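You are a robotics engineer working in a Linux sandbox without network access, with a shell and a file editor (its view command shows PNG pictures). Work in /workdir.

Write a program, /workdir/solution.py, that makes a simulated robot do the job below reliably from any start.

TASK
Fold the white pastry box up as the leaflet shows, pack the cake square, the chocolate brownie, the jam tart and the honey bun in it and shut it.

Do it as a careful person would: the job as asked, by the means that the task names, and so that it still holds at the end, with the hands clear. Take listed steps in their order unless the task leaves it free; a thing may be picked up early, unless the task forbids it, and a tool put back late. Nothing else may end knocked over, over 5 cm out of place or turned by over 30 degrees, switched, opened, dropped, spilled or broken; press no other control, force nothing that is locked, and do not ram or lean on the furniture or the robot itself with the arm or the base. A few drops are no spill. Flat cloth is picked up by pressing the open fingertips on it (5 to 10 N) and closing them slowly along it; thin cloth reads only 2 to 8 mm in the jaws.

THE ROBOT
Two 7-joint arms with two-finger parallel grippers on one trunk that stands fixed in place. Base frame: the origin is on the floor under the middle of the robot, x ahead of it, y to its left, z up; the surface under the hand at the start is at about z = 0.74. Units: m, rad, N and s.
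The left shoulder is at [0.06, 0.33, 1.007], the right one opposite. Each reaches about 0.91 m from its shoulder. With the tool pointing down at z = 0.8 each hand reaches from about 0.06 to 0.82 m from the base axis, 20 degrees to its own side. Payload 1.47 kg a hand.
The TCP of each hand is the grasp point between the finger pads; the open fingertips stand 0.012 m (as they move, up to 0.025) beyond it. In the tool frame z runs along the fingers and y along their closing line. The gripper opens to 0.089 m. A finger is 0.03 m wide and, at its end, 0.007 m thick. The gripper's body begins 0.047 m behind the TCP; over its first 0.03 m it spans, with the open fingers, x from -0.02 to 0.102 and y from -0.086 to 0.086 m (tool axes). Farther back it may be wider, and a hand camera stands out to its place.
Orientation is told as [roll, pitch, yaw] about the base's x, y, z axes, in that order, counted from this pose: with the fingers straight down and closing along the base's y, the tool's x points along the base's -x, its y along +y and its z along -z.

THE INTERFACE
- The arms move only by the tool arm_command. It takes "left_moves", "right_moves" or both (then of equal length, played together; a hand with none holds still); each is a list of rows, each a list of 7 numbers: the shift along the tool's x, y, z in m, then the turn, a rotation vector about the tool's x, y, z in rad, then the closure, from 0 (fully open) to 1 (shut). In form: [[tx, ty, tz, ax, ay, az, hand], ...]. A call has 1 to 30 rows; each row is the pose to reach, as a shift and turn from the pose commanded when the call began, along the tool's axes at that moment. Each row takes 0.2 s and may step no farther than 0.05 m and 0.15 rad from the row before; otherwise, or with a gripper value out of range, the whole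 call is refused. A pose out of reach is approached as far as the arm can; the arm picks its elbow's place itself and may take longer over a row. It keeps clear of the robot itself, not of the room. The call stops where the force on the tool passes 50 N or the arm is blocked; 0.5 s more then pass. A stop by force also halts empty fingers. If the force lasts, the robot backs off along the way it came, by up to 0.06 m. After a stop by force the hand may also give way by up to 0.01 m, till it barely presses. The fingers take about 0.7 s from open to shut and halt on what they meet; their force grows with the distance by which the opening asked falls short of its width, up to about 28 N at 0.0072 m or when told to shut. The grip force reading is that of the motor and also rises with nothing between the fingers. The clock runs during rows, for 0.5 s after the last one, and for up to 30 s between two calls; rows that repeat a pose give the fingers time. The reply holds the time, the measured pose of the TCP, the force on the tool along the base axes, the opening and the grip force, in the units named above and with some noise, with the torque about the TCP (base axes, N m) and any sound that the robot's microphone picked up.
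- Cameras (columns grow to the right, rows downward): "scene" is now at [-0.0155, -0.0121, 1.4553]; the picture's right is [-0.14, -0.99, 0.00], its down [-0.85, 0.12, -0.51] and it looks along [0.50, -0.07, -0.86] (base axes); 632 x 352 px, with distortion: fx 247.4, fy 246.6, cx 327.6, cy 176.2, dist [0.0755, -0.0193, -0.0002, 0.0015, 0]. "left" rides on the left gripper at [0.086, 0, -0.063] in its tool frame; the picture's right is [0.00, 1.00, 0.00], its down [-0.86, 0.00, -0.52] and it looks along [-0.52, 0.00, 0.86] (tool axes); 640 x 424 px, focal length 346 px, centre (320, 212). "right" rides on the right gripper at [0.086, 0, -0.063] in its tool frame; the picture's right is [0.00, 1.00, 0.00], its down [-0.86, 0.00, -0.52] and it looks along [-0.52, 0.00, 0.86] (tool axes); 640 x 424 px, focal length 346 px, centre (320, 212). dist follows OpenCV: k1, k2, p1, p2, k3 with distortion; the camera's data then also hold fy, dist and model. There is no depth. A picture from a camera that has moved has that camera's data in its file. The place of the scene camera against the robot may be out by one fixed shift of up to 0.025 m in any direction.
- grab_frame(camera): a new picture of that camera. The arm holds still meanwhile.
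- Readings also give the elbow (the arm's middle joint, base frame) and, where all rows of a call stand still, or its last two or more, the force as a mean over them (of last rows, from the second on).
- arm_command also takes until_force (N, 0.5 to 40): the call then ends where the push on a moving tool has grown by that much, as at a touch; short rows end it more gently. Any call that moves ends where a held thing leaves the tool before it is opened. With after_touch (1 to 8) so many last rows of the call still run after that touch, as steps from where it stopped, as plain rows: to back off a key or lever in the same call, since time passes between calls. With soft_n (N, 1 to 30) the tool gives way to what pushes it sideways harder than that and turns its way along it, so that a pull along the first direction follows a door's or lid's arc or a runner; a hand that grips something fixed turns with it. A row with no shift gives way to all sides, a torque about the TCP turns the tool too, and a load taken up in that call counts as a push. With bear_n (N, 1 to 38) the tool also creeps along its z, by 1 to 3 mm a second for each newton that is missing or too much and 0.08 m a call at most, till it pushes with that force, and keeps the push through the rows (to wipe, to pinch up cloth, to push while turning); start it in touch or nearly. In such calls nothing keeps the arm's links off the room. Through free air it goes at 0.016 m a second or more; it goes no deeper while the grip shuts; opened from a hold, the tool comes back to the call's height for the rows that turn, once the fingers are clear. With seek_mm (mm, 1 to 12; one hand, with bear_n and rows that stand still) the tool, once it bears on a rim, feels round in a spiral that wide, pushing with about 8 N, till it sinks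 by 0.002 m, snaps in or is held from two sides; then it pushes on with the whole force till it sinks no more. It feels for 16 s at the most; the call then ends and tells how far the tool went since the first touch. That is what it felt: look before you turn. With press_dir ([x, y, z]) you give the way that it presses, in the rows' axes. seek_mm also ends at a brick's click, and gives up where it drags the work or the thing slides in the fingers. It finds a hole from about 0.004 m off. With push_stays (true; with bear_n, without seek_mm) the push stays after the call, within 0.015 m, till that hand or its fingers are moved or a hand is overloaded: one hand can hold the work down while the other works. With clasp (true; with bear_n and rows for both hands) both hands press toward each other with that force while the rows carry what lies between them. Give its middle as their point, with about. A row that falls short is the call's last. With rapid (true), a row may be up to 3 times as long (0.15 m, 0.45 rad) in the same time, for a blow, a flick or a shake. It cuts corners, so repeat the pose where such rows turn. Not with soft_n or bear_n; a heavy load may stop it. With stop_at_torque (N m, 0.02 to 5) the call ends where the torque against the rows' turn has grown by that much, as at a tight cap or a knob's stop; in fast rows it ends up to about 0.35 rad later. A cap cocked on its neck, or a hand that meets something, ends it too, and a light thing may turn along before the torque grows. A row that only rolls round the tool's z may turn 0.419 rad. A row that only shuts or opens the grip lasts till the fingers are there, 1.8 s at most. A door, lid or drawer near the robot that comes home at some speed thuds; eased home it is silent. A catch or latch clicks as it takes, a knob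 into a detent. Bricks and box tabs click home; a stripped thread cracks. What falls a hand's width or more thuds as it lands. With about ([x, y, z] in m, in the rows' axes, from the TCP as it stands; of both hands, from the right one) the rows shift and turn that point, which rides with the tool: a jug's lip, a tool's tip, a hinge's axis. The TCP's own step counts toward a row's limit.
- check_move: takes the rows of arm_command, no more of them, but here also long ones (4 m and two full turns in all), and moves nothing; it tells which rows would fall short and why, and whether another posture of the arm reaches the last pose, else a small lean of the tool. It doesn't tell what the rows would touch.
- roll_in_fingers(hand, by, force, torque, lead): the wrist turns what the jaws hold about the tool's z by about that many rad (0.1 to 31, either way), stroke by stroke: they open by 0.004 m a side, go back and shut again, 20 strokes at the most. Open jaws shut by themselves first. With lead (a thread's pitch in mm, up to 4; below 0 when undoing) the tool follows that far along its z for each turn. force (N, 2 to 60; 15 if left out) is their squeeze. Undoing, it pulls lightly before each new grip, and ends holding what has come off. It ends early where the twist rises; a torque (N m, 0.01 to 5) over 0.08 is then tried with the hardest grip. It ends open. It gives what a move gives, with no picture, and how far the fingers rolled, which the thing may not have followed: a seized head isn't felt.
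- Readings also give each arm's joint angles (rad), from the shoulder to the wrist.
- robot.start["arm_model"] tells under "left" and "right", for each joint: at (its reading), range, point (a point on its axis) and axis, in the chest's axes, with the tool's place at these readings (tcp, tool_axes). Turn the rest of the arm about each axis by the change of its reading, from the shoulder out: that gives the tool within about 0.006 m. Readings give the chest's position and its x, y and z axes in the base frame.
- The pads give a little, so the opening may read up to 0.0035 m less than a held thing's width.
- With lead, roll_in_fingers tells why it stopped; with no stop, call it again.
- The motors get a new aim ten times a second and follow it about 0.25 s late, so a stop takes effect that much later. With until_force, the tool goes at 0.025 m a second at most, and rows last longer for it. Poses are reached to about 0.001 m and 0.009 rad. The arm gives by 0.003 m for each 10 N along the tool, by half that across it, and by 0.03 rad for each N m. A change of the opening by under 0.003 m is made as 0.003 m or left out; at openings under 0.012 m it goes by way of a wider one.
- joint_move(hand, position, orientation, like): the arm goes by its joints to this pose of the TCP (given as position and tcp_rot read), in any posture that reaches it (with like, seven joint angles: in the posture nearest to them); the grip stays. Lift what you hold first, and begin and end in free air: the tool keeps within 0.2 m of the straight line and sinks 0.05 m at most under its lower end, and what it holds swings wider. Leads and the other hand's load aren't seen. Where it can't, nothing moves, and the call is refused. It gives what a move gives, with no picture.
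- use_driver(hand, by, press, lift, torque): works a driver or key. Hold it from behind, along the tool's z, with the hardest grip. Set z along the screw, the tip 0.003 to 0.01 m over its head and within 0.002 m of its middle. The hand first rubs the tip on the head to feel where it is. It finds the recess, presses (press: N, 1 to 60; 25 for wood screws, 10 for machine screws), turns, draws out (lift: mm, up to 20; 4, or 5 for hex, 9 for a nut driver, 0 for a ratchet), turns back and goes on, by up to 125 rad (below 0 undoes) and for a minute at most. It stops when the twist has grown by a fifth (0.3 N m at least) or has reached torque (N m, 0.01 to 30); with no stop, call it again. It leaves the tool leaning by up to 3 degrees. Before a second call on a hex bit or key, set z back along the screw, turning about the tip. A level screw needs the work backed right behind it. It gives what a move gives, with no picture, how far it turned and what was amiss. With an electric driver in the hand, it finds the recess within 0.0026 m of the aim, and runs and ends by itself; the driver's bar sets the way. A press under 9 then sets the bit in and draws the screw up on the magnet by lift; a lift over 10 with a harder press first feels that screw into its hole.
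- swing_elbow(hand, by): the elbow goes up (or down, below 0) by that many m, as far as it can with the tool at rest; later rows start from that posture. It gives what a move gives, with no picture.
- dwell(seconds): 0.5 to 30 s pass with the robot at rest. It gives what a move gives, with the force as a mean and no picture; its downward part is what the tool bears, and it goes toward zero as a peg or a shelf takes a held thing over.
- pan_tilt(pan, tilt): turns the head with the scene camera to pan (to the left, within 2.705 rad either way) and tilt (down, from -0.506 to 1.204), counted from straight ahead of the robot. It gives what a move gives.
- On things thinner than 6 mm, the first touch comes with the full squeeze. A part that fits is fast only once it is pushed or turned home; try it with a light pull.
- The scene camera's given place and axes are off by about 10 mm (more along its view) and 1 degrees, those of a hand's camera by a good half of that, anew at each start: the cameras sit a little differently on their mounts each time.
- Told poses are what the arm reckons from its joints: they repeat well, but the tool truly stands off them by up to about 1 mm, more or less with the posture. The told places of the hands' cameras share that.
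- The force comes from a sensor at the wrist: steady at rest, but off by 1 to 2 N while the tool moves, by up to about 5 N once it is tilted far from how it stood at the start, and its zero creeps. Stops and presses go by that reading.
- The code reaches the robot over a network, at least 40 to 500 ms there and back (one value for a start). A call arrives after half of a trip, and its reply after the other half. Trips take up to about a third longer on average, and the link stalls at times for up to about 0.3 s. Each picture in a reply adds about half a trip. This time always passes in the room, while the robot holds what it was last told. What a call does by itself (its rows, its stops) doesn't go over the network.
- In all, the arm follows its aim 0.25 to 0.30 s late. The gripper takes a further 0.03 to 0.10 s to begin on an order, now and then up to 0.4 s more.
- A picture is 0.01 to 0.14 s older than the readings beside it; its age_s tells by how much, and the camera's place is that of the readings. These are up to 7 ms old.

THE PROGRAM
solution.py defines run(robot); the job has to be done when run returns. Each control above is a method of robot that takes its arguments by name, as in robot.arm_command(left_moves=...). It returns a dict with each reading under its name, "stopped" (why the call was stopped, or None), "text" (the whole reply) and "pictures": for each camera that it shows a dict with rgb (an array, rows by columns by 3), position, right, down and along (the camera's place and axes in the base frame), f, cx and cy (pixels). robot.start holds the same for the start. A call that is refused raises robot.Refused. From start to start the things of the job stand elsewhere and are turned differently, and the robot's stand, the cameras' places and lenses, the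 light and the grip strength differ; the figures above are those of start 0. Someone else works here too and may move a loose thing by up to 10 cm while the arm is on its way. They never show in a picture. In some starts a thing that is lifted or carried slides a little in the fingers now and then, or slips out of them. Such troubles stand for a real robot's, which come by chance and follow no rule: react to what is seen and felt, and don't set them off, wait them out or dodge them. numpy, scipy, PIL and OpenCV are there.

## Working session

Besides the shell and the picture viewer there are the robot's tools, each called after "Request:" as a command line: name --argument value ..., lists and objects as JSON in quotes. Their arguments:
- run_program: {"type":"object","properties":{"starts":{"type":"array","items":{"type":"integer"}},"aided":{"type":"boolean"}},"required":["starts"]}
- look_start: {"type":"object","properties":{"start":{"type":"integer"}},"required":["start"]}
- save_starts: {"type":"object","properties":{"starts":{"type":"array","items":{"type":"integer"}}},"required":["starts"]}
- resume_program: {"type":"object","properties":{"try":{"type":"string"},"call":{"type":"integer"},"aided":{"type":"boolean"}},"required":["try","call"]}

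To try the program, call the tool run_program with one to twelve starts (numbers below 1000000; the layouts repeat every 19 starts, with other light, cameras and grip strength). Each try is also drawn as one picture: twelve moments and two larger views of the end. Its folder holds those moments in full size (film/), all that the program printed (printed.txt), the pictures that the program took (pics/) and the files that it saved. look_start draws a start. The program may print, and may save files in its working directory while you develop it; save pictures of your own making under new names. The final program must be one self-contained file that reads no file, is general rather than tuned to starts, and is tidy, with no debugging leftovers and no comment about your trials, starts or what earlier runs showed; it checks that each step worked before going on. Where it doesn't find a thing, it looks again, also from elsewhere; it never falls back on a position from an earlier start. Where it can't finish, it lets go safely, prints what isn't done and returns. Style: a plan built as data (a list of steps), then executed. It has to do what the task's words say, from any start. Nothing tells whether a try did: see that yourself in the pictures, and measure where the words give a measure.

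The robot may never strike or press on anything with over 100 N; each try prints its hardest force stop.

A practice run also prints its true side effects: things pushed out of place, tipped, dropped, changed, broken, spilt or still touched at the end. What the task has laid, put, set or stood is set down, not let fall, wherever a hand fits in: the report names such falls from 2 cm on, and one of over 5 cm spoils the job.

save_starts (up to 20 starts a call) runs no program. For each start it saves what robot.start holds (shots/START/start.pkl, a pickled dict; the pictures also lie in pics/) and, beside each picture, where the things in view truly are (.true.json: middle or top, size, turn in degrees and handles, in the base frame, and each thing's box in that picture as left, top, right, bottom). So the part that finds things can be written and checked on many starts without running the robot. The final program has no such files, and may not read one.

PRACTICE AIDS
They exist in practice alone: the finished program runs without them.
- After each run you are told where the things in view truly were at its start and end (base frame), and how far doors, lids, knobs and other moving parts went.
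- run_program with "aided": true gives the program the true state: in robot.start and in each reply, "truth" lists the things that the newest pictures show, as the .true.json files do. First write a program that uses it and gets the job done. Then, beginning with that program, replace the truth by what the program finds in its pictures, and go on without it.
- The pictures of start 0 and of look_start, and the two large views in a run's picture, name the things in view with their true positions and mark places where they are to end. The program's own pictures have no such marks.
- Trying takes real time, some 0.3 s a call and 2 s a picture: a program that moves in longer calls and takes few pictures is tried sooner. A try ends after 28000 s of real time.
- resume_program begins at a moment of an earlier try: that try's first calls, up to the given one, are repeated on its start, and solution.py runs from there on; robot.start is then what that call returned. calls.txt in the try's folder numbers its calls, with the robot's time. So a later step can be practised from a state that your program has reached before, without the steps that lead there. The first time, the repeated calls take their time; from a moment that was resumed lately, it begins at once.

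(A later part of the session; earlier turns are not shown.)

Request:
run_program --starts '[5]' --aided true

```text
start 5: the program ran to its end; ended at 12 s after 12 calls; force stops 0; side effects: none; picture: runs/003_start5/film.png
truly, at the start (base frame, m): white pastry box middle [0.375, -0.214, 0.741], turned 179.0 degrees; cake square middle [0.36, 0.121, 0.752], turned 99.0 degrees; white pastry box inside top [0.375, -0.215, 0.743], turned 179.0 degrees; chocolate brownie middle [0.517, 0.07, 0.751], turned -48.0 degrees; jam tart middle [0.524, 0.187, 0.75], turned -27.0 degrees; honey bun middle [0.266, 0.071, 0.752], turned -99.0 degrees; white pastry box left side middle [0.482, -0.216, 0.741], turned to 0.0 degrees (shut 90.0, open 0.0); white pastry box front wall middle [0.377, -0.102, 0.741], turned to -0.0 degrees (shut 90.0, open 0.0); white pastry box left front ear middle [0.483, -0.103, 0.741], turned to -0.0 degrees (shut 90.0, open 0.0); white pastry box back wall middle [0.373, -0.325, 0.741], turned to -0.0 degrees (shut 90.0, open 0.0); white pastry box wall top middle [0.378, -0.074, 0.741], turned to -0.0 degrees (shut 90.0, open 0.0); white pastry box left back ear middle [0.479, -0.326, 0.741], turned to 0.0 degrees (shut 90.0, open 0.0); white pastry box right side middle [0.269, -0.212, 0.741], turned to 0.0 degrees (shut 90.0, open 0.0); folded yellow t-shirt middle [0.36, 0.351, 0.77], turned -89.0 degrees; t-shirt leaflet middle [0.689, 0.25, 0.873], turned -90.0 degrees; box leaflet middle [0.656, -0.287, 0.873], turned -94.0 degrees
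truly, at the end (base frame, m): white pastry box middle [0.375, -0.214, 0.741], turned 179.0 degrees; cake square middle [0.36, 0.121, 0.752], turned 99.0 degrees; white pastry box inside top [0.375, -0.215, 0.743], turned 179.0 degrees; chocolate brownie middle [0.517, 0.07, 0.751], turned -48.0 degrees; jam tart middle [0.524, 0.187, 0.75], turned -27.0 degrees; honey bun middle [0.266, 0.071, 0.752], turned -99.0 degrees; white pastry box left lid wing middle [0.467, -0.436, 0.741], turned to 0.0 degrees (shut 90.0, open 0.0); white pastry box lid middle [0.371, -0.431, 0.741], turned to 0.0 degrees (shut 90.0, open 0.0); white pastry box lid flap middle [0.369, -0.532, 0.741], turned to 0.0 degrees (shut 90.0, open 0.0); folded yellow t-shirt middle [0.36, 0.351, 0.77], turned -89.0 degrees; white pastry box left back ear middle [0.479, -0.326, 0.741], turned to 0.0 degrees (shut 90.0, open 0.0); white pastry box back wall middle [0.373, -0.325, 0.741], turned to -0.0 degrees (shut 90.0, open 0.0); white pastry box right lid wing middle [0.275, -0.432, 0.741], turned to 0.0 degrees (shut 90.0, open 0.0); folded pink t-shirt middle [0.366, 0.357, 0.75], turned -91.0 degrees; box leaflet middle [0.656, -0.287, 0.873], turned -94.0 degrees; white pastry box right back ear middle [0.267, -0.322, 0.741], turned to 0.0 degrees (shut 90.0, open 0.0)
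truly, parts that move: white pastry box left side turns from 90 (shut) to 0 (open) degrees: 0 at the start, 0 to 0 on the way, 0 at the end; white pastry box front wall turns from 90 (shut) to 0 (open) degrees: -0 at the start, -0 to -0 on the way, -0 at the end; white pastry box left front ear turns from 90 (shut) to 0 (open) degrees: -0 at the start, -0 to -0 on the way, -0 at the end; white pastry box back wall turns from 90 (shut) to 0 (open) degrees: -0 at the start, -0 to -0 on the way, -0 at the end; white pastry box wall top turns from 90 (shut) to 0 (open) degrees: -0 at the start, -0 to -0 on the way, -0 at the end; white pastry box left back ear turns from 90 (shut) to 0 (open) degrees: 0 at the start, 0 to 0 on the way, 0 at the end; white pastry box right side turns from 90 (shut) to 0 (open) degrees: 0 at the start, 0 to 0 on the way, 0 at the end; white pastry box left lid wing turns from 90 (shut) to 0 (open) degrees: 0 at the start, 0 to 0 on the way, 0 at the end
}, {"name": "white pastry box inside", "top": [0.375, -0.215, 0.743], "size": [0.136, 0.136], "yaw": 179.0}, {"name": "chocolate brownie", "centre": [0.517, 0.07, 0.751], "size": [0.048, 0.042, 0.022], "yaw": -48.0, "tilt": 0, "foot_top_z": [0.74, 0.762]}, {"name": "jam tart", "centre": [0.524, 0.187, 0.75], "size": [0.05, 0.05, 0.021], "yaw": -27.0, "tilt": 0, "foot_top_z": [0.74, 0.761]}, {"name": "honey bun", "centre": [0.266, 0.071, 0.752], "size": [0.051, 0.051, 0.024], "yaw": -99.0, "tilt": 0, "foot_top_z": [0.74, 0.764]}, {"name": "white pastry box left lid wing", "centre": [0.467, -0.436, 0.741], "handles": [[0.481, -0.447, 0.741]], "moves": "turns", "axis": [-0.02, -1.0, 0.0], "pivot": [0.448, -0.432, 0.741], "now": 0.0, "shut_open": [90.0, 0.0]}, {"name": "white pastry box lid", "centre":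 [0.371, -0.431, 0.741], "moves": "turns", "axis": [-1.0, 0.02, 0.0], "pivot": [0.373, -0.349, 0.741], "now": 0.0, "shut_open": [90.0, 0.0]}, {"name": "white pastry box lid flap", "centre": [0.369, -0.532, 0.741], "handles": [[0.369, -0.545, 0.741]], "moves": "turns", "axis": [-1.0, 0.02, 0.0], "pivot": [0.37, -0.512, 0.741], "now": 0.0, "shut_open": [90.0, 0.0]}, {"name": "folded yellow t-shirt", "centre": [0.36, 0.351, 0.77], "size": [0.18, 0.199, 0.02], "yaw": -89.0, "tilt": 0, "foot_top_z": [0.76, 0.781]}, {"name": "white pastry box left back ear", "centre": [0.479, -0.326, 0.741], "handles": [[0.469, -0.347, 0.741]], "moves": "turns", "axis": [-1.0, 0.02, 0.0], "pivot": [0.481, -0.299, 0.741], "now": 0.0, "shut_open": [90.0, 0.0]}, {"name": "white pastry box back wall", "centre": [0.373, -0.325, 0.741], "moves": "turns", "axis": [-1.0, 0.02, 0.0], "pivot": [0.374, -0.3, 0.741], "now": -0.0, "shut_open": [90.0, 0.0]}, {"name": "white pastry box right lid wing", "centre": [0.275, -0.432, 0.741], "handles": [[0.261, -0.443, 0.741]], "moves": "turns", "axis": [0.02, 1.0, 0.0], "pivot": [0.294, -0.429, 0.741], "now": 0.0, "shut_open": [90.0, 0.0]}, {"name": "folded pink t-shirt", "centre": [0.366, 0.357, 0.75], "size": [0.18, 0.199, 0.02], "yaw": -91.0, "tilt": 0, "foot_top_z": [0.737, 0.762]}, {"name": "box leaflet", "centre": [0.656, -0.287, 0.873], "size": [0.42, 0.193, 0.265], "yaw": -94.0, "tilt": 0, "foot_top_z": [0.74, 1.005]}, {"name": "white pastry box right back ear", "centre": [0.267, -0.322, 0.741], "handles": [[0.271, -0.343, 0.741]], "moves": "turns", "axis": [-1.0, 0.02, 0.0], "pivot": [0.267, -0.295, 0.741], "now": 0.0, "shut_open": [90.0, 0.0]}]
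```

```bash
cd /workdir/runs/003_start5; ls -R . | head -80; cat calls.txt; cut -c1-400 printed.txt | head -70
```

```text
.:
box_a.png
box_b.png
calls.txt
film
film.png
leaf_a.png
leaf_b.png
leaf_c.png
pics
printed.txt
solution.py

./film:
00_0s.png
01_0s.png
02_5s.png
03_5s.png
04_5s.png
05_11s.png
06_11s.png
07_12s.png
08_12s.png
09_12s.png
10_12s.png
11_12s.png

./pics:
000_left.json
000_left.png
000_right.json
000_right.png
000_scene.json
000_scene.png
003_right.json
003_right.png
005_right.json
005_right.png
008_right.json
008_right.png
010_right.json
010_right.png
013_right.json
013_right.png
014_scene.json
014_scene.png
1 1.8 s arm_command
2 3.5 s arm_command
3 3.6 s grab_frame
4 4.9 s arm_command
5 5.0 s grab_frame
6 6.6 s arm_command
7 6.7 s grab_frame
8 9.2 s arm_command
9 9.3 s grab_frame
10 11.5 s arm_command
11 11.6 s grab_frame
12 11.8 s grab_frame
[{"name": "white pastry box", "centre": [0.375, -0.214, 0.741], "size": [0.163, 0.173, 0.003], "yaw": 179.0, "tilt": 0, "foot_top_z": [0.74, 0.743]}, {"name": "cake square", "centre": [0.36, 0.121, 0.752], "size": [0.045, 0.045, 0.024], "yaw": 99.0, "tilt": 0, "foot_top_z": [0.74, 0.764]}, {"name": 
time: 1.8
left_position: [0.3502, 0.3003, 1.05]
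left_tcp_rot: [-0.002, 0.0, 0.0]
left_contact_force: [0.3, 0.0, 0.4]
left_moment: [0.0, 0.05, -0.01]
left_finger_gap: 0.0889
left_gripper_force: 0.0
left_joint angles: [0.552, -0.691, -0.321, 2.365, -0.202, 1.445, -2.815]
left_elbow: [-0.0581, 0.422, 1.2641]
right_position: [0.4152, -0.2046, 1.0217]
right_tcp_rot: [0.0, 0.0, 0.0]
right_contact_force: [0.0, 0.1, 0.1]
right_moment: [-0.01, 0.01, 0.0]
right_finger_gap: 0.0889
right_gripper_force: 0.0
right_joint angles: [1.389, -0.569, -0.845, 2.208, -0.426, 1.354, -2.416]
right_elbow: [0.075, -0.4632, 1.273]
left joints allow a turn about the tool's z of: [1.571, -6.283]
chest position: [0.0001, -0.0001, 1.0071]
chest axes: [[1.0, 0.0001, 0.0], [-0.0001, 1.0, 0.0], [0.0, 0.0, 1.0]]
head pan, tilt: [0.017, 1.049] ['stopped', 'text', 'time', 'left_position', 'left_tcp_rot', 'left_contact_force', 'left_moment', 'left_finger_gap', 'left_gripper_force', 'left_joint angles', 'left_elbow', 'right_position', 'right_tcp_rot', 'right_contact_force', 'right_moment', 'right_finger_gap', 'right_gripper_force', 'right_joint angles', 'right_elbow', "left joints allow a turn about the tool'
time: 3.5
left_position: [0.3506, 0.2999, 1.05]
left_tcp_rot: [-0.002, 0.002, 0.0]
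left_contact_force: [0.2, 0.2, 0.1]
left_moment: [-0.03, 0.03, 0.0]
left_finger_gap: 0.0889
left_gripper_force: 0.0
left_joint angles: [0.552, -0.689, -0.321, 2.363, -0.202, 1.445, -2.815]
left_elbow: [-0.0569, 0.4221, 1.2651]
right_position: [0.4596, -0.2906, 1.0203]
right_tcp_rot: [0.002, -0.552, 0.003]
right_contact_force: [-0.2, -0.1, 0.3]
right_moment: [0.01, 0.0, 0.0]
right_finger_gap: 0.0889
right_gripper_force: 0.1
right_joint angles: [1.021, -0.895, -0.747, 2.592, -0.981, 0.918, -2.32]
right_elbow: [-0.0169, -0.5232, 1.22]
right joints allow a turn about the tool's z of: [6.283, -0.873]
chest position: [0.0001, -0.0001, 1.0071]
chest axes: [[1.0, -0.0001, 0.0], [0.0001, 1.0, 0.0], [0.0, 0.0, 1.0]]
head pan, tilt: [0.017, 1.049] ['stopped', 'text', 'time', 'left_position', 'left_tcp_rot', 'left_contact_force', 'left_moment', 'left_finger_gap', 'left_gripper_force', 'left_joint angles', 'left_elbow', 'right_position', 'right_tcp_rot', 'right_contact_force', 'right_moment', 'right_finger_gap', 'right_gripper_force', 'right_joint angles', 'right_elbow', "right joints allow a turn about the tool
taken
[{"name": "white pastry box", "centre": [0.375, -0.214, 0.741], "size": [0.163, 0.173, 0.003], "yaw": 179.0, "tilt": 0, "foot_top_z": [0.74, 0.743]}, {"name": "cake square", "centre": [0.36, 0.121, 0.752], "size": [0.045, 0.045, 0.024], "yaw": 99.0, "tilt": 0, "foot_top_z": [0.74, 0.764]}, {"name": "white pastry box inside", "top": [0.375, -0.215, 0.743], "size": [0.136, 0.136], "yaw": 179.0}, {"n
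time: 4.9
left_position: [0.3505, 0.2999, 1.05]
left_tcp_rot: [-0.002, 0.002, 0.0]
left_contact_force: [0.3, -0.1, 0.2]
left_moment: [0.01, 0.05, -0.01]
left_finger_gap: 0.0889
left_gripper_force: 0.1
left_joint angles: [0.552, -0.689, -0.321, 2.365, -0.202, 1.445, -2.815]
left_elbow: [-0.0569, 0.4221, 1.2651]
right_position: [0.5304, -0.2207, 0.9908]
right_tcp_rot: [0.0, -0.549, 0.002]
right_contact_force: [0.7, -0.1, 0.7]
right_moment: [0.0, 0.13, 0.01]
right_finger_gap: 0.0889
right_gripper_force: 0.0
right_joint angles: [1.3, -0.49, -0.969, 2.405, -0.962, 0.677, -2.189]
right_elbow: [0.072, -0.4489, 1.2789]
right joints allow a turn about the tool's z of: [6.283, -1.047]
chest position: [0.0002, -0.0001, 1.0071]
chest axes: [[1.0, 0.0001, -0.0001], [-0.0001, 1.0, 0.0], [0.0001, 0.0, 1.0]]
head pan, tilt: [0.017, 1.049] ['stopped', 'text', 'time', 'left_position', 'left_tcp_rot', 'left_contact_force', 'left_moment', 'left_finger_gap', 'left_gripper_force', 'left_joint angles', 'left_elbow', 'right_position', 'right_tcp_rot', 'right_contact_force', 'right_moment', 'right_finger_gap', 'right_gripper_force', 'right_joint angles', 'right_elbow', "right joints allow a turn about the tool
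taken
[{"name": "white pastry box", "centre": [0.375, -0.214, 0.741], "size": [0.163, 0.173, 0.003], "yaw": 179.0, "tilt": 0, "foot_top_z": [0.74, 0.743]}, {"name": "cake square", "centre": [0.36, 0.121, 0.752], "size": [0.045, 0.045, 0.024], "yaw": 99.0, "tilt": 0, "foot_top_z": [0.74, 0.764]}, {"name": "white pastry box inside", "top": [0.375, -0.215, 0.743], "size": [0.136, 0.136], "yaw": 179.0}, {"n
time: 6.6
left_position: [0.3505, 0.2998, 1.05]
```

View /workdir/runs/003_start5/film.png

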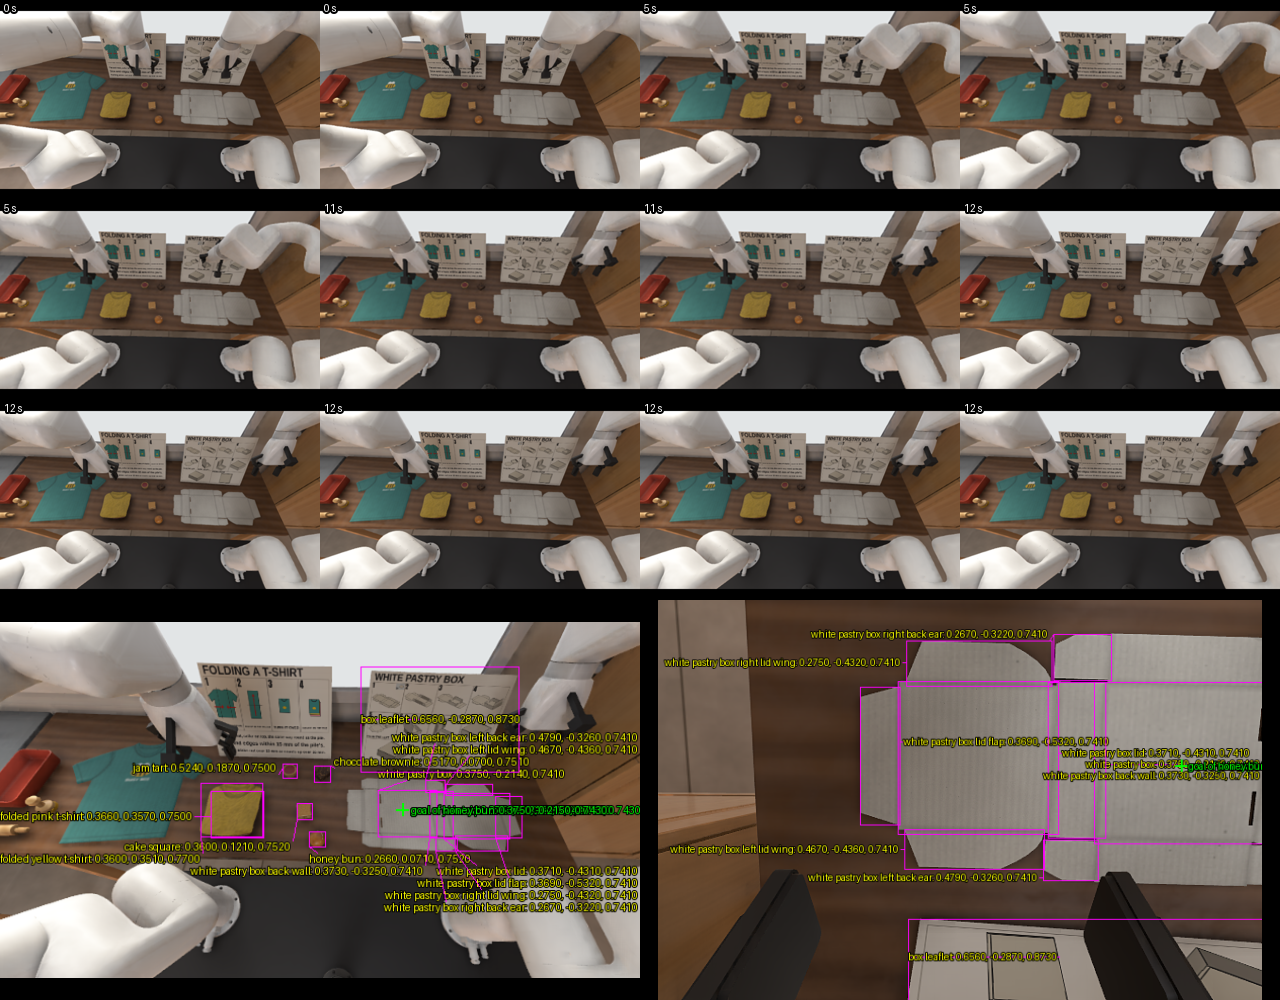

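```bash
cd /workdir/runs/003_start5; python3 -c "
import cv2,numpy as np
a=[cv2.resize(cv2.imread(n+'.png'),None,fx=1.5,fy=1.5,interpolation=cv2.INTER_CUBIC) for n in ('leaf_a','leaf_b','leaf_c','box_a')]
cv2.imwrite('/workdir/v/a.png',np.vstack([np.hstack(a[:2]),np.hstack(a[2:])]))"
```

```text
(no output)
```

View /workdir/v/a.png

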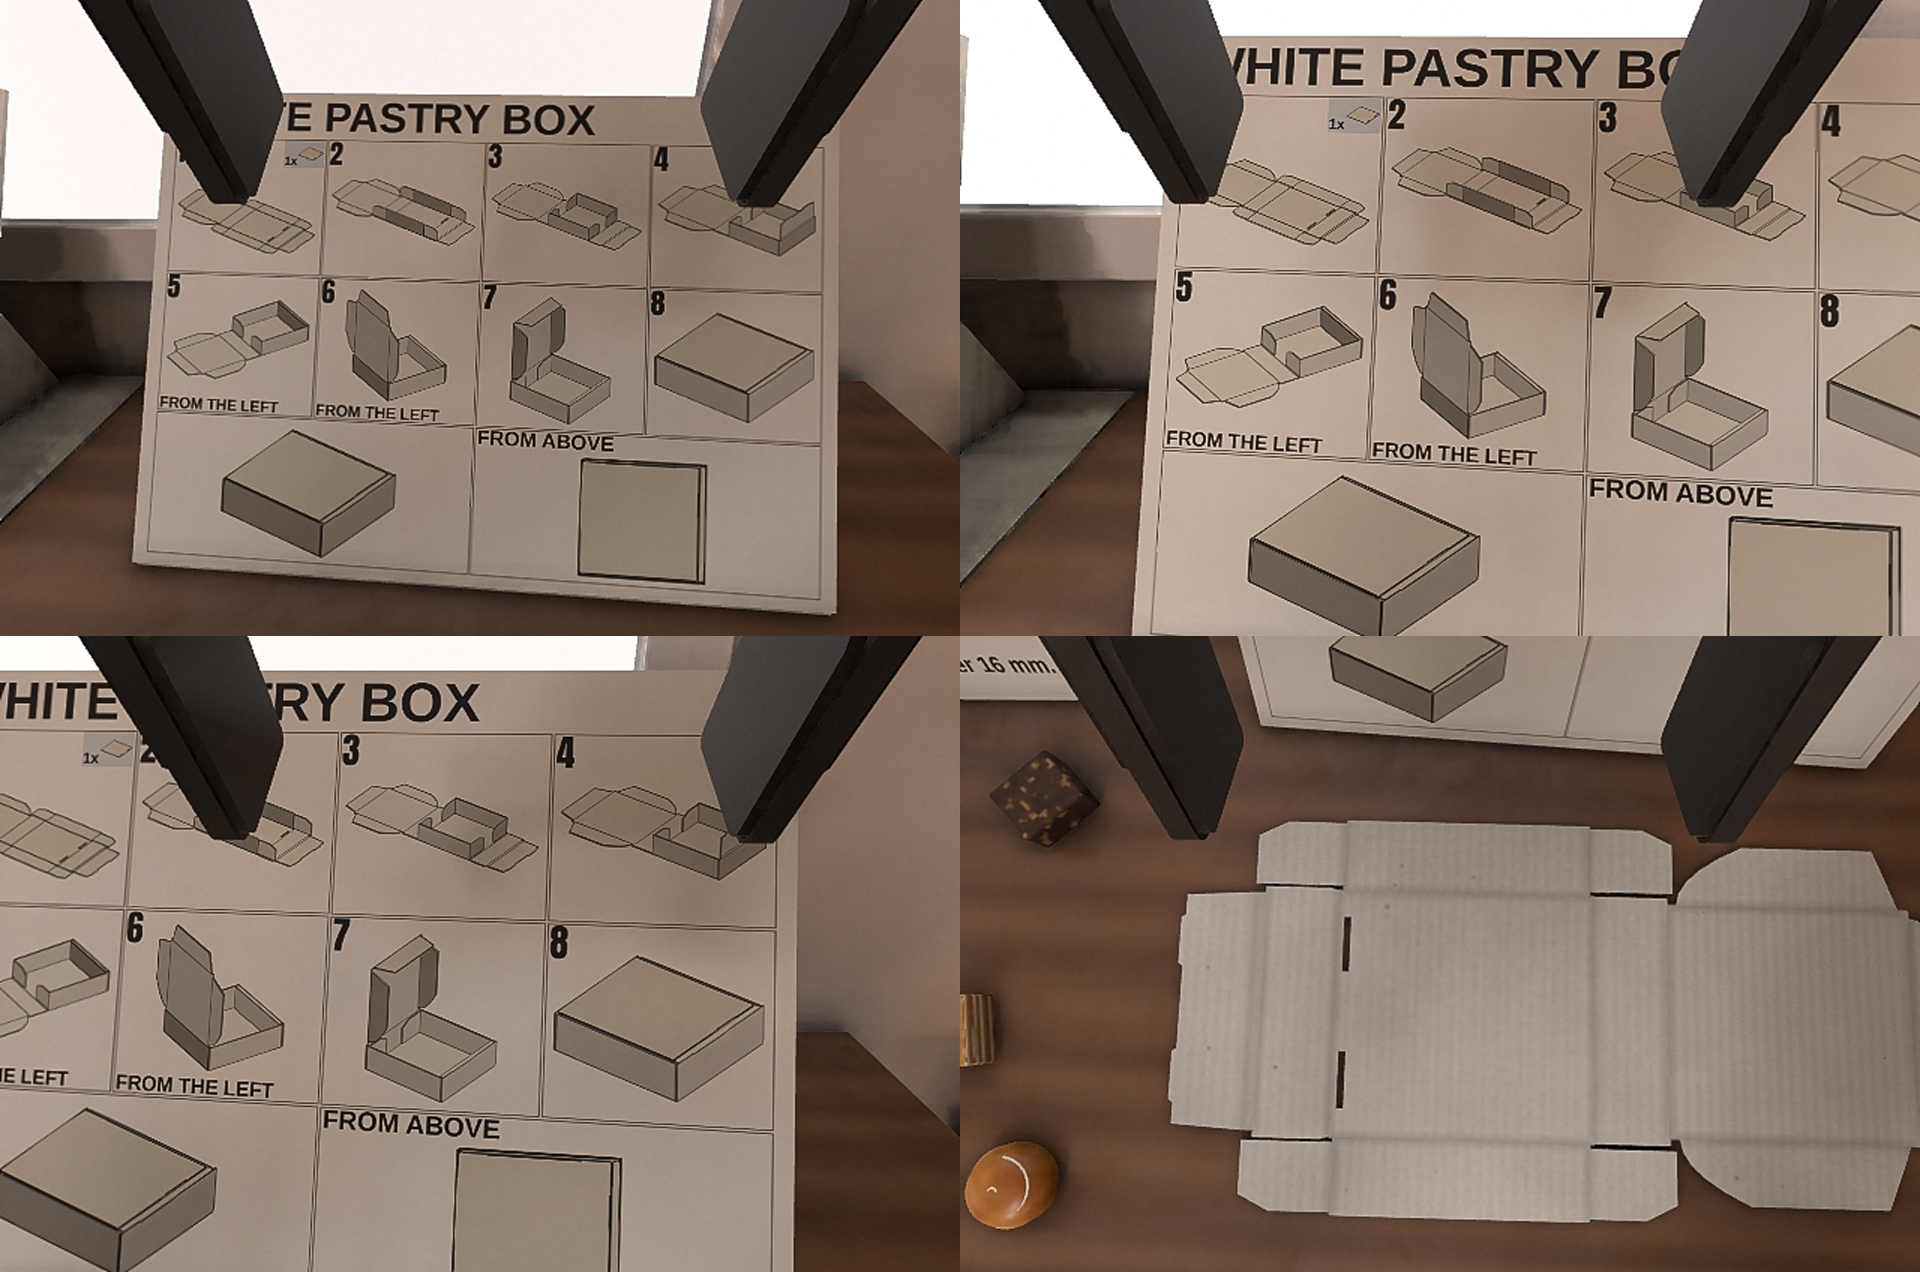

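```bash
cd /workdir
python3 -c "
import json,glob,numpy as np,collections
acc=collections.defaultdict(list)
for s in range(19):
    T={}
    for c in ('scene','left','right'):
        for x in json.load(open(f'shots/{s}/pics/000_{c}.true.json'))['things']: T[x['name']]=x
    b=T['white pastry box']; c=np.array(b['centre']); a=np.radians(b['yaw']-180)
    R=np.array([[np.cos(a),np.sin(a),0],[-np.sin(a),np.cos(a),0],[0,0,1]])
    for n,x in T.items():
        if 'pivot' in x:
            acc[n].append(np.r_[R@(x['centre']-c),R@(x['pivot']-c),R@(x.get('handles',[c])[0]-c),R@x['axis']])
    if 'box leaflet' in T: print(s,'leaflet',R@(T['box leaflet']['centre']-c), np.array(T['box leaflet']['centre'])-c)
np.set_printoptions(precision=1,suppress=True,linewidth=200)
for n,v in acc.items(): print(n[17:],len(v),np.mean(v,0)[:9]*1000,np.mean(v,0)[9:])
"
python3 - <<'EOF'
import json,cv2,numpy as np
ims=[]
for n in ('010','013'):
    d=json.load(open(f'/workdir/runs/003_start5/pics/{n}_right.json')); im=cv2.imread(f'/workdir/runs/003_start5/pics/{n}_right.png')
    a=np.radians(-1.2); s=3000
    Y,X=np.meshgrid(0.22-np.arange(int(0.6*s))/s, 0.15-np.arange(int(0.3*s))/s)
    P=np.stack([0.375+X*np.cos(a)-Y*np.sin(a),-0.214+X*np.sin(a)+Y*np.cos(a),0*X+0.743],-1)-d['position']
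    z=P@d['along'];u=P@d['right']/z*d['f']+d['cx'];v=P@d['down']/z*d['f']+d['cy']
    o=cv2.remap(im,u.astype('f4'),v.astype('f4'),cv2.INTER_CUBIC)
    for k in range(-36,22,2): 
        px=int((0.22-k/100)*s); cv2.line(o,(px,0),(px,12),(0,255,255)); cv2.putText(o,str(k*10),(px-12,28),0,0.4,(0,255,255))
    for k in range(-14,15,2):
        px=int((0.15-k/100)*s); cv2.line(o,(0,px),(12,px),(0,255,255)); cv2.putText(o,str(k*10),(14,px+4),0,0.4,(0,255,255))
    ims.append(o)
cv2.imwrite('/workdir/v/a.png',np.vstack(ims))
EOF
```

```text
2 leaflet [0.24449578 0.00328805 0.132     ] [ 0.242 -0.035  0.132]
4 leaflet [0.26927397 0.01736467 0.132     ] [ 0.267 -0.039  0.132]
5 leaflet [ 0.28223123 -0.06808476  0.132     ] [ 0.281 -0.073  0.132]
6 leaflet [ 0.2964903  -0.16478623  0.132     ] [ 0.281 -0.19   0.132]
7 leaflet [ 0.24788051 -0.07508163  0.132     ] [ 0.229 -0.121  0.132]
9 leaflet [0.25510048 0.06322771 0.132     ] [ 0.257 -0.055  0.132]
10 leaflet [0.30525903 0.01191331 0.132     ] [ 0.294 -0.083  0.132]
11 leaflet [ 0.30176427 -0.01786975  0.132     ] [0.295 0.066 0.132]
12 leaflet [0.26089446 0.02225039 0.132     ] [ 0.256 -0.055  0.132]
13 leaflet [ 0.24996192 -0.06276178  0.132     ] [ 0.252 -0.054  0.132]
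15 leaflet [ 0.27380124 -0.07306763  0.132     ] [ 0.259 -0.115  0.132]
16 leaflet [ 0.2531585  -0.05042591  0.132     ] [ 0.254 -0.046  0.132]
17 leaflet [ 0.26182227 -0.04036212  0.132     ] [ 0.264 -0.022  0.132]
front wall 19 [  0.2 111.5   0.    0.2  86.7   0.    0.    0.    0. ] [ 1. -0.  0.]
left side 18 [106.2  -0.1   0.   81.5   0.1   0.    0.    0.    0. ] [-0. -1.  0.]
wall top 15 [  0.1 139.3   0.    0.2 135.8   0.    0.    0.    0. ] [ 1. -0.  0.]
right side 16 [-106.1    0.1    0.   -81.5    0.2    0.     0.     0.     0. ] [0. 1. 0.]
left front ear 13 [106.2 112.4   0.  106.9  83.2   0.   96.3 135.3   0. ] [ 1. -0.  0.]
back wall 18 [  -0.2 -111.2    0.    -0.2  -86.5    0.     0.     0.     0. ] [-1.  0.  0.]
inner wall 10 [  0.2 166.7   0.    0.1 142.4   0.    0.  182.9   0. ] [ 1. -0.  0.]
right front ear 10 [-105.9  112.6    0.  -106.8   83.3    0.  -101.8  135.4    0. ] [ 1. -0.  0.]
left back ear 15 [ 105.8 -110.9    0.   106.6  -83.3    0.    95.9 -131.9    0. ] [-1.  0.  0.]
right back ear 8 [-105.9 -110.6    0.  -106.7  -83.     0.  -101.8 -131.7    0. ] [-1. -0.  0.]
lid 4 [  -0.5 -217.4    0.    -0.2 -135.7    0.     0.     0.     0. ] [-1.  0.  0.]
left lid wing 4 [  95.7 -220.5    0.    76.7 -217.4    0.   109.7 -231.9    0. ] [ 0. -1.  0.]
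```

View /workdir/v/a.png

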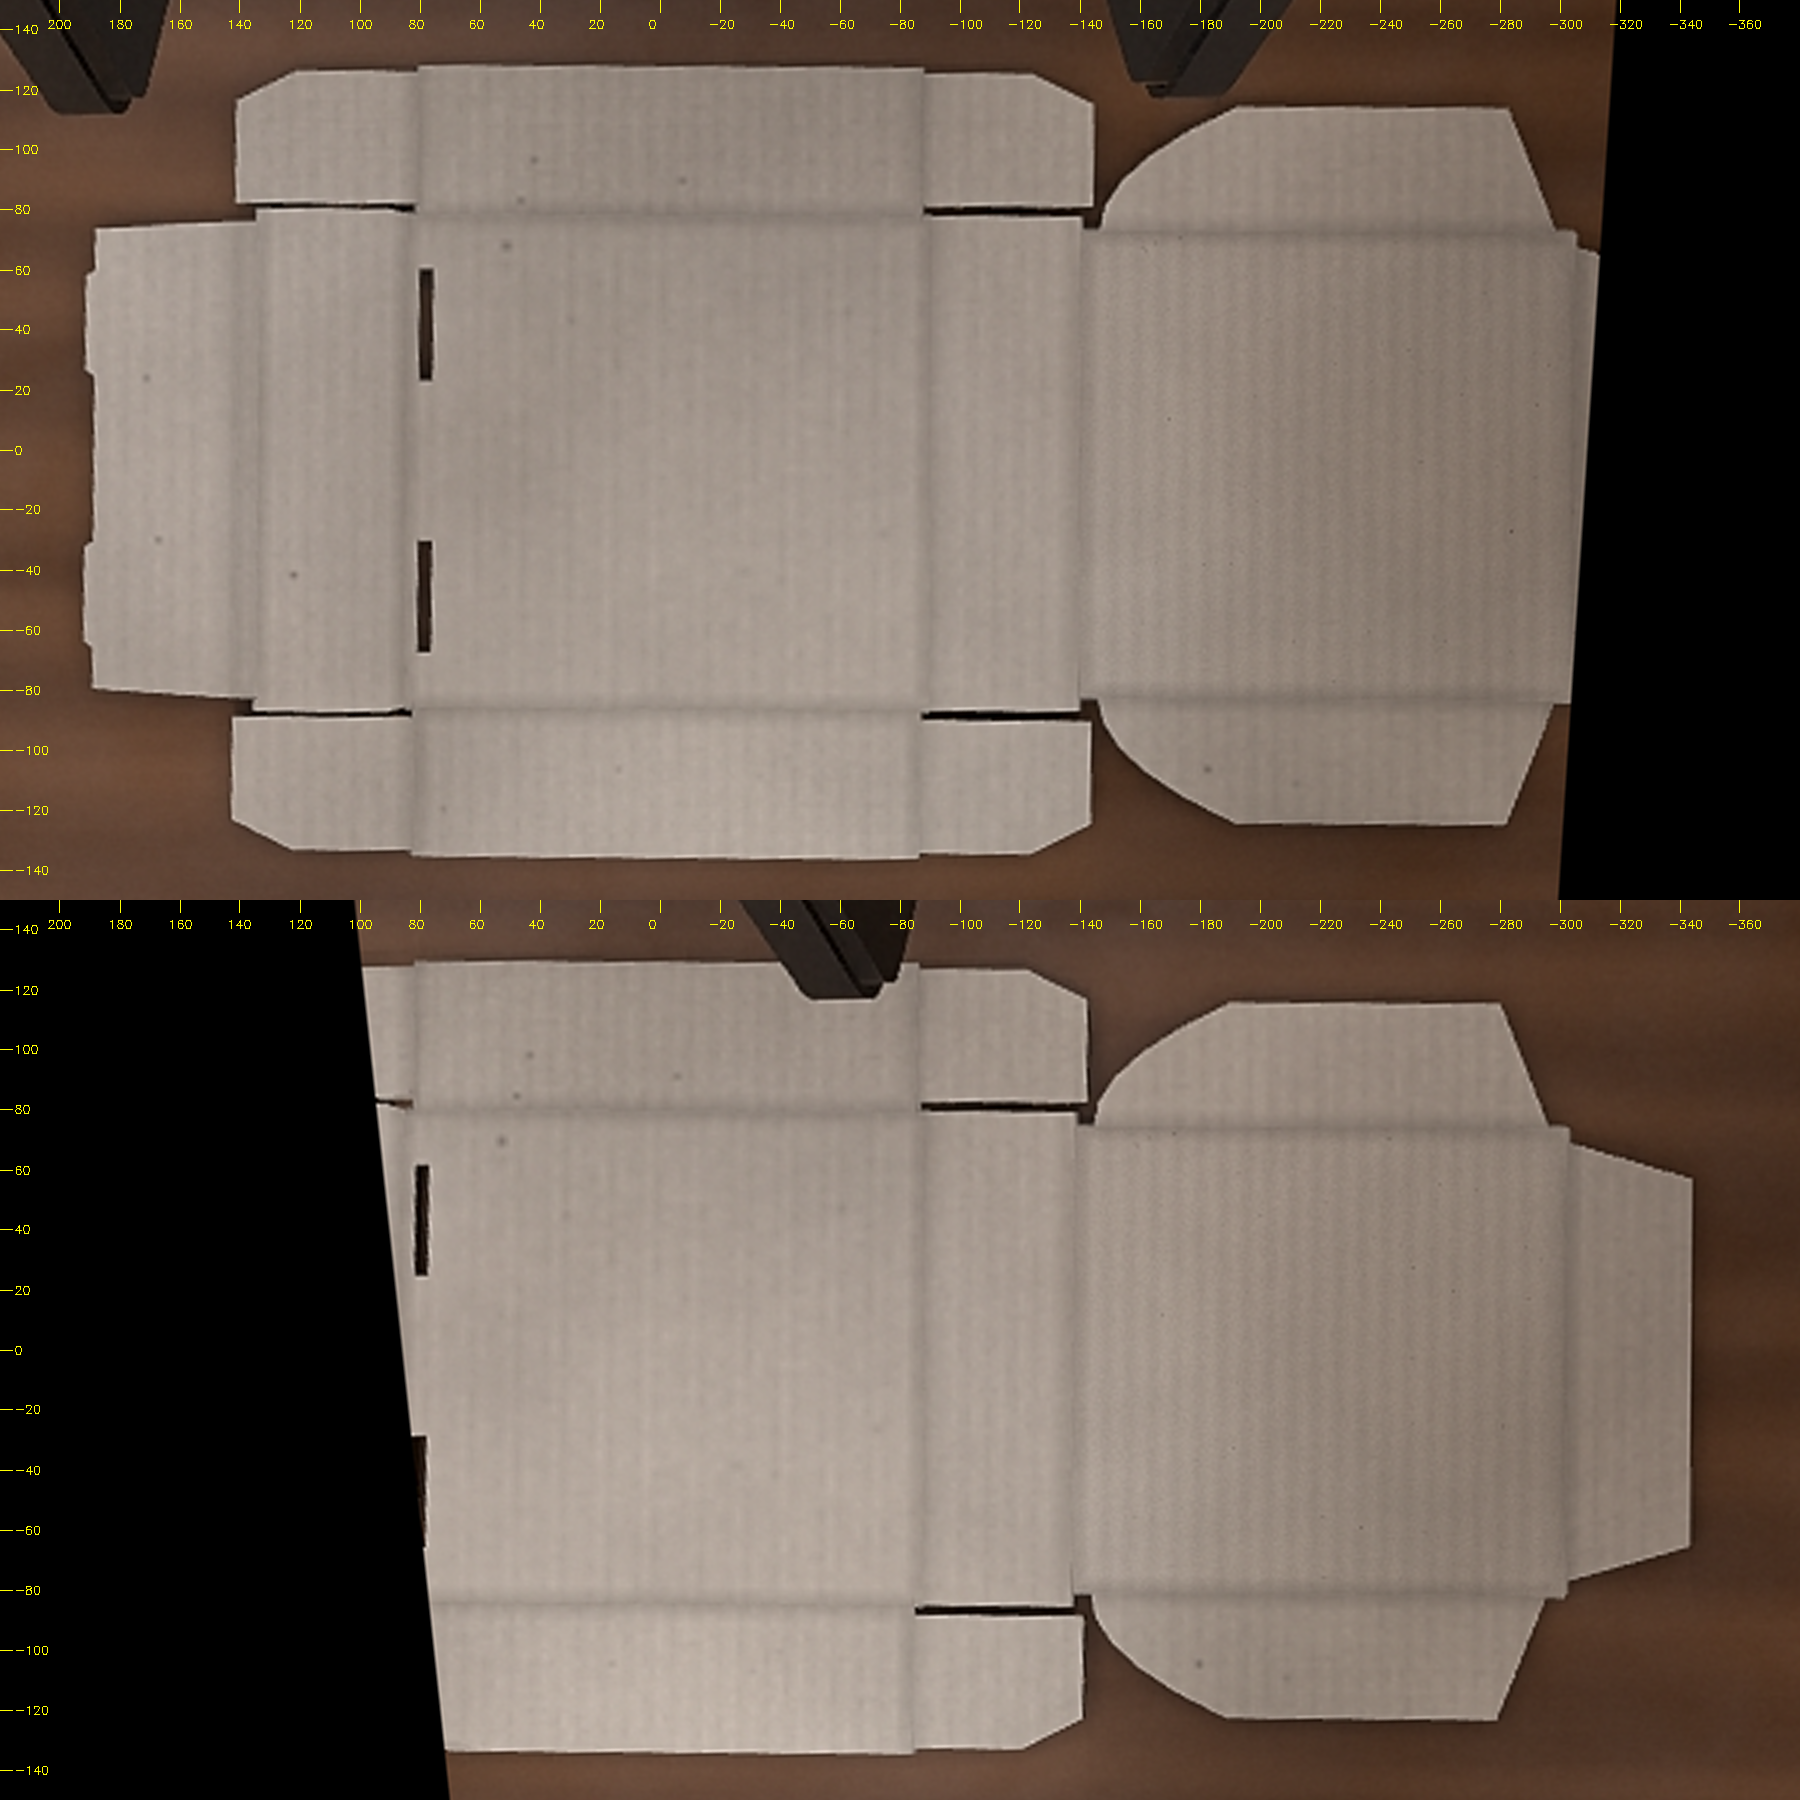

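```bash
cd /workdir
cat > lib.py <<'EOF'
import numpy as np
import cv2
from scipy.spatial.transform import Rotation as Rot

HANDS = ("left", "right")
DOWN = np.diag([-1.0, 1.0, -1.0])


def rot(axis, deg):
    return Rot.from_euler(axis, deg, degrees=True).as_matrix()


def unit(v):
    v = np.asarray(v, float)
    return v / np.linalg.norm(v)


def turn_between(a, b):
    return Rot.from_matrix(a.T @ b).as_rotvec()


class Pose:
    def __init__(self, p, R, grip=None):
        self.p, self.R, self.grip = np.array(p, float), np.array(R, float), grip

    def shifted(self, d):
        return Pose(self.p + d, self.R, self.grip)

    def toward(self, other, t):
        R = self.R @ Rot.from_rotvec(t * turn_between(self.R, other.R)).as_matrix()
        return Pose(self.p + t * (other.p - self.p), R, self.grip + t * (other.grip - self.grip))


class Arms:
    def __init__(self, robot):
        self.robot = robot
        self.last = robot.start
        self.aim = {}
        for h in HANDS:
            self.aim[h] = self.pose(h)
            self.aim[h].grip = float(np.clip(1 - self.gap(h) / 0.0889, 0, 1))

    def pose(self, h):
        R = Rot.from_euler("xyz", self.last[h + "_tcp_rot"]).as_matrix() @ DOWN
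        return Pose(self.last[h + "_position"], R, self.aim[h].grip if h in self.aim else 0.0)

    def gap(self, h):
        return self.last[h + "_finger_gap"]

    def force(self, h):
        return np.array(self.last[h + "_contact_force"])

    def rows(self, paths, step, turn):
        n = max(len(p) for p in paths.values())
        out = {h: [] for h in paths}
        at = {h: self.aim[h] for h in paths}
        for i in range(n):
            to = {}
            for h, p in paths.items():
                q = p[min(i, len(p) - 1)]
                to[h] = Pose(q.p, q.R, at[h].grip if q.grip is None else q.grip)
            k = max(max(np.linalg.norm(to[h].p - at[h].p) / step,
                        np.linalg.norm(turn_between(at[h].R, to[h].R)) / turn) for h in paths)
            k = max(1, int(np.ceil(k - 1e-6)))
            for h in paths:
                out[h] += [at[h].toward(to[h], (j + 1) / k) for j in range(k)]
            at = to
        return out

    def move(self, paths, step=0.035, turn=0.12, **options):
        paths = {h: p if isinstance(p, list) else [p] for h, p in paths.items()}
        rows = self.rows(paths, step, turn)
        n = len(next(iter(rows.values())))
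        for i in range(0, n, 30):
            args = {}
            for h, r in rows.items():
                a = self.aim[h]
                args[h + "_moves"] = [[*map(float, a.R.T @ (q.p - a.p)), *map(float, turn_between(a.R, q.R)),
                                       float(np.clip(q.grip, 0, 1))] for q in r[i:i + 30]]
            self.last = self.robot.arm_command(**args, **options)
            for h, r in rows.items():
                self.aim[h] = r[i:i + 30][-1]
            if self.last["stopped"] or "bear_n" in options or "soft_n" in options:
                for h in rows:
                    self.aim[h] = self.pose(h)
            if self.last["stopped"]:
                break
        return self.last["stopped"]
EOF
cat > dev.py <<'EOF'

import json, pickle
np.set_printoptions(precision=1, suppress=True, linewidth=200)
TRUTH = {}
def note(r):
    for x in r.get('truth') or []:
        TRUTH[x['name'].replace('white pastry box ', '')] = dict(x, t=r.get('time'))
SHORT = {'left side':'Ls','right side':'Rs','left front ear':'Lfe','right front ear':'Rfe','left back ear':'Lbe','right back ear':'Rbe','front wall':'fw','wall top':'wt','inner wall':'iw','back wall':'bw','lid':'lid','left lid wing':'Lw','right lid wing':'Rw','lid flap':'flap'}
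def tline(r):
    T = {x['name'].replace('white pastry box ', ''): x for x in r.get('truth') or []}
    s = ' '.join(f"{b}={T[a]['now']:.0f}" for a, b in SHORT.items() if a in T and abs(T[a]['now'])>0.4)
    b = T.get('white pastry box')
    return s + (f" box={b['centre']} {b['yaw']} tilt {b['tilt']}" if b else '')
def extra(r):
    skip=('time','left_','right_','chest','head','left joints','right joints')
    return ' | '.join(l for l in r['text'].split('\n') if not l.startswith(skip))
def shot(A, cam, name=None):
    r = A.robot.grab_frame(camera=cam)
    note(r)
    print('  shot', cam, name, tline(r))
    if name:
        im = r['pictures'][cam]['rgb'][:, :, ::-1]
        cv2.imwrite('s_' + name + '.png', im if cam == 'scene' else im[::-1, ::-1])
    return r['pictures'][cam]
def show(A, h, tag=''):
    r = A.last; note(r)
    print(tag, h, 't', r['time'], 'p', A.pose(h).p * 1000, 'err', (A.pose(h).p - A.aim[h].p) * 1000, 'F', A.force(h), 'gap', A.gap(h), r['stopped'] or '', extra(r), tline(r))
EOF
cat > mk <<'EOF'
#!/bin/bash
cd /workdir; cat lib.py dev.py "$@" > solution.py; python3 -m py_compile solution.py
EOF
chmod +x mk
cat > mont <<'EOF'
#!/usr/bin/env python3
import sys,glob,cv2,numpy as np,os
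# mont RUNNUM cols scale [names...]
d=sorted(glob.glob(f'/workdir/runs/{int(sys.argv[1]):03d}_*'))[0]
cols=int(sys.argv[2]); sc=float(sys.argv[3])
fs=[f for n in sys.argv[4:] for f in sorted(glob.glob(f'{d}/s_{n}.png'))] or sorted(glob.glob(d+'/s_*.png'))
ims=[]
for f in fs:
    im=cv2.imread(f)
    if im.shape[0]==352 and os.environ.get('CROP'):
        x,y,w=map(int,os.environ['CROP'].split(',')); im=im[y:y+w*424//640,x:x+w]
    im=cv2.resize(im,(int(640*sc),int(424*sc)),interpolation=cv2.INTER_CUBIC if sc>=1 else cv2.INTER_AREA)
    cv2.putText(im,os.path.basename(f)[2:-4],(4,16),0,0.55,(0,255,255),1); ims.append(im)
while len(ims)%cols: ims.append(ims[0]*0)
cv2.imwrite('/workdir/v/a.png',np.vstack([np.hstack(ims[i:i+cols]) for i in range(0,len(ims),cols)]))
EOF
chmod +x mont
cat > e1.py <<'EOF'
def run(robot):
    A=Arms(robot); note(robot.start)
    # left camera looks along -y at the right gripper
    Rl=rot('x',-59)@rot('z',-90)@DOWN
    c=np.array([0.38,-0.09,0.90])
    A.move({'right':Pose(c,DOWN,0)})
    for k,(zz,dist) in enumerate([(0.0,0.20)]):
        cam=c+[0,dist,zz]
        A.move({'left':[Pose([0.38,0.2,1.0],rot('z',-90)@DOWN,0),Pose(cam-Rl@[0.086,0,-0.063],Rl,0)]}); show(A,'left')
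    for yaw in (0,90):
        for g in (0,0.5,1):
            A.move({'right':[Pose(c,rot('z',yaw)@DOWN,g)]*5}); show(A,'right')
            p=shot(A,'left',f'g{yaw}_{g}')
    shot(A,'right','own')
    # touch the table with closed fingers
    A.move({'left':Pose([0.38,0.25,1.0],rot('z',-90)@DOWN,0)})
    A.move({'right':[Pose([0.38,-0.2,0.9],DOWN,1),Pose([0.375,-0.2,0.785],DOWN,1)]}); show(A,'right')
    A.move({'right':Pose([0.375,-0.2,0.75],DOWN,1)},step=0.002,until_force=3); show(A,'right','touch')
    for i in range(4):
        A.move({'right':A.aim['right'].shifted([0,0,-0.001])}); show(A,'right','press')
    for i in range(7):
        A.move({'right':A.aim['right'].shifted([0,0,0.001])}); show(A,'right','lift')
    A.move({'right':[Pose([0.375,-0.2,0.8],DOWN,1),Pose([0.41,0.03,0.8],DOWN,1),Pose([0.41,0.03,0.78],DOWN,1)]}); show(A,'right')
    A.move({'right':Pose([0.41,0.03,0.75],DOWN,1)},step=0.002,until_force=3); show(A,'right','touch table')
    for i in range(4):
        A.move({'right':A.aim['right'].shifted([0,0,0.001])}); show(A,'right','lift')
    A.move({'right':Pose([0.41,0.03,0.9],DOWN,1)})
EOF
./mk e1.py
```

```text
(no output)
```

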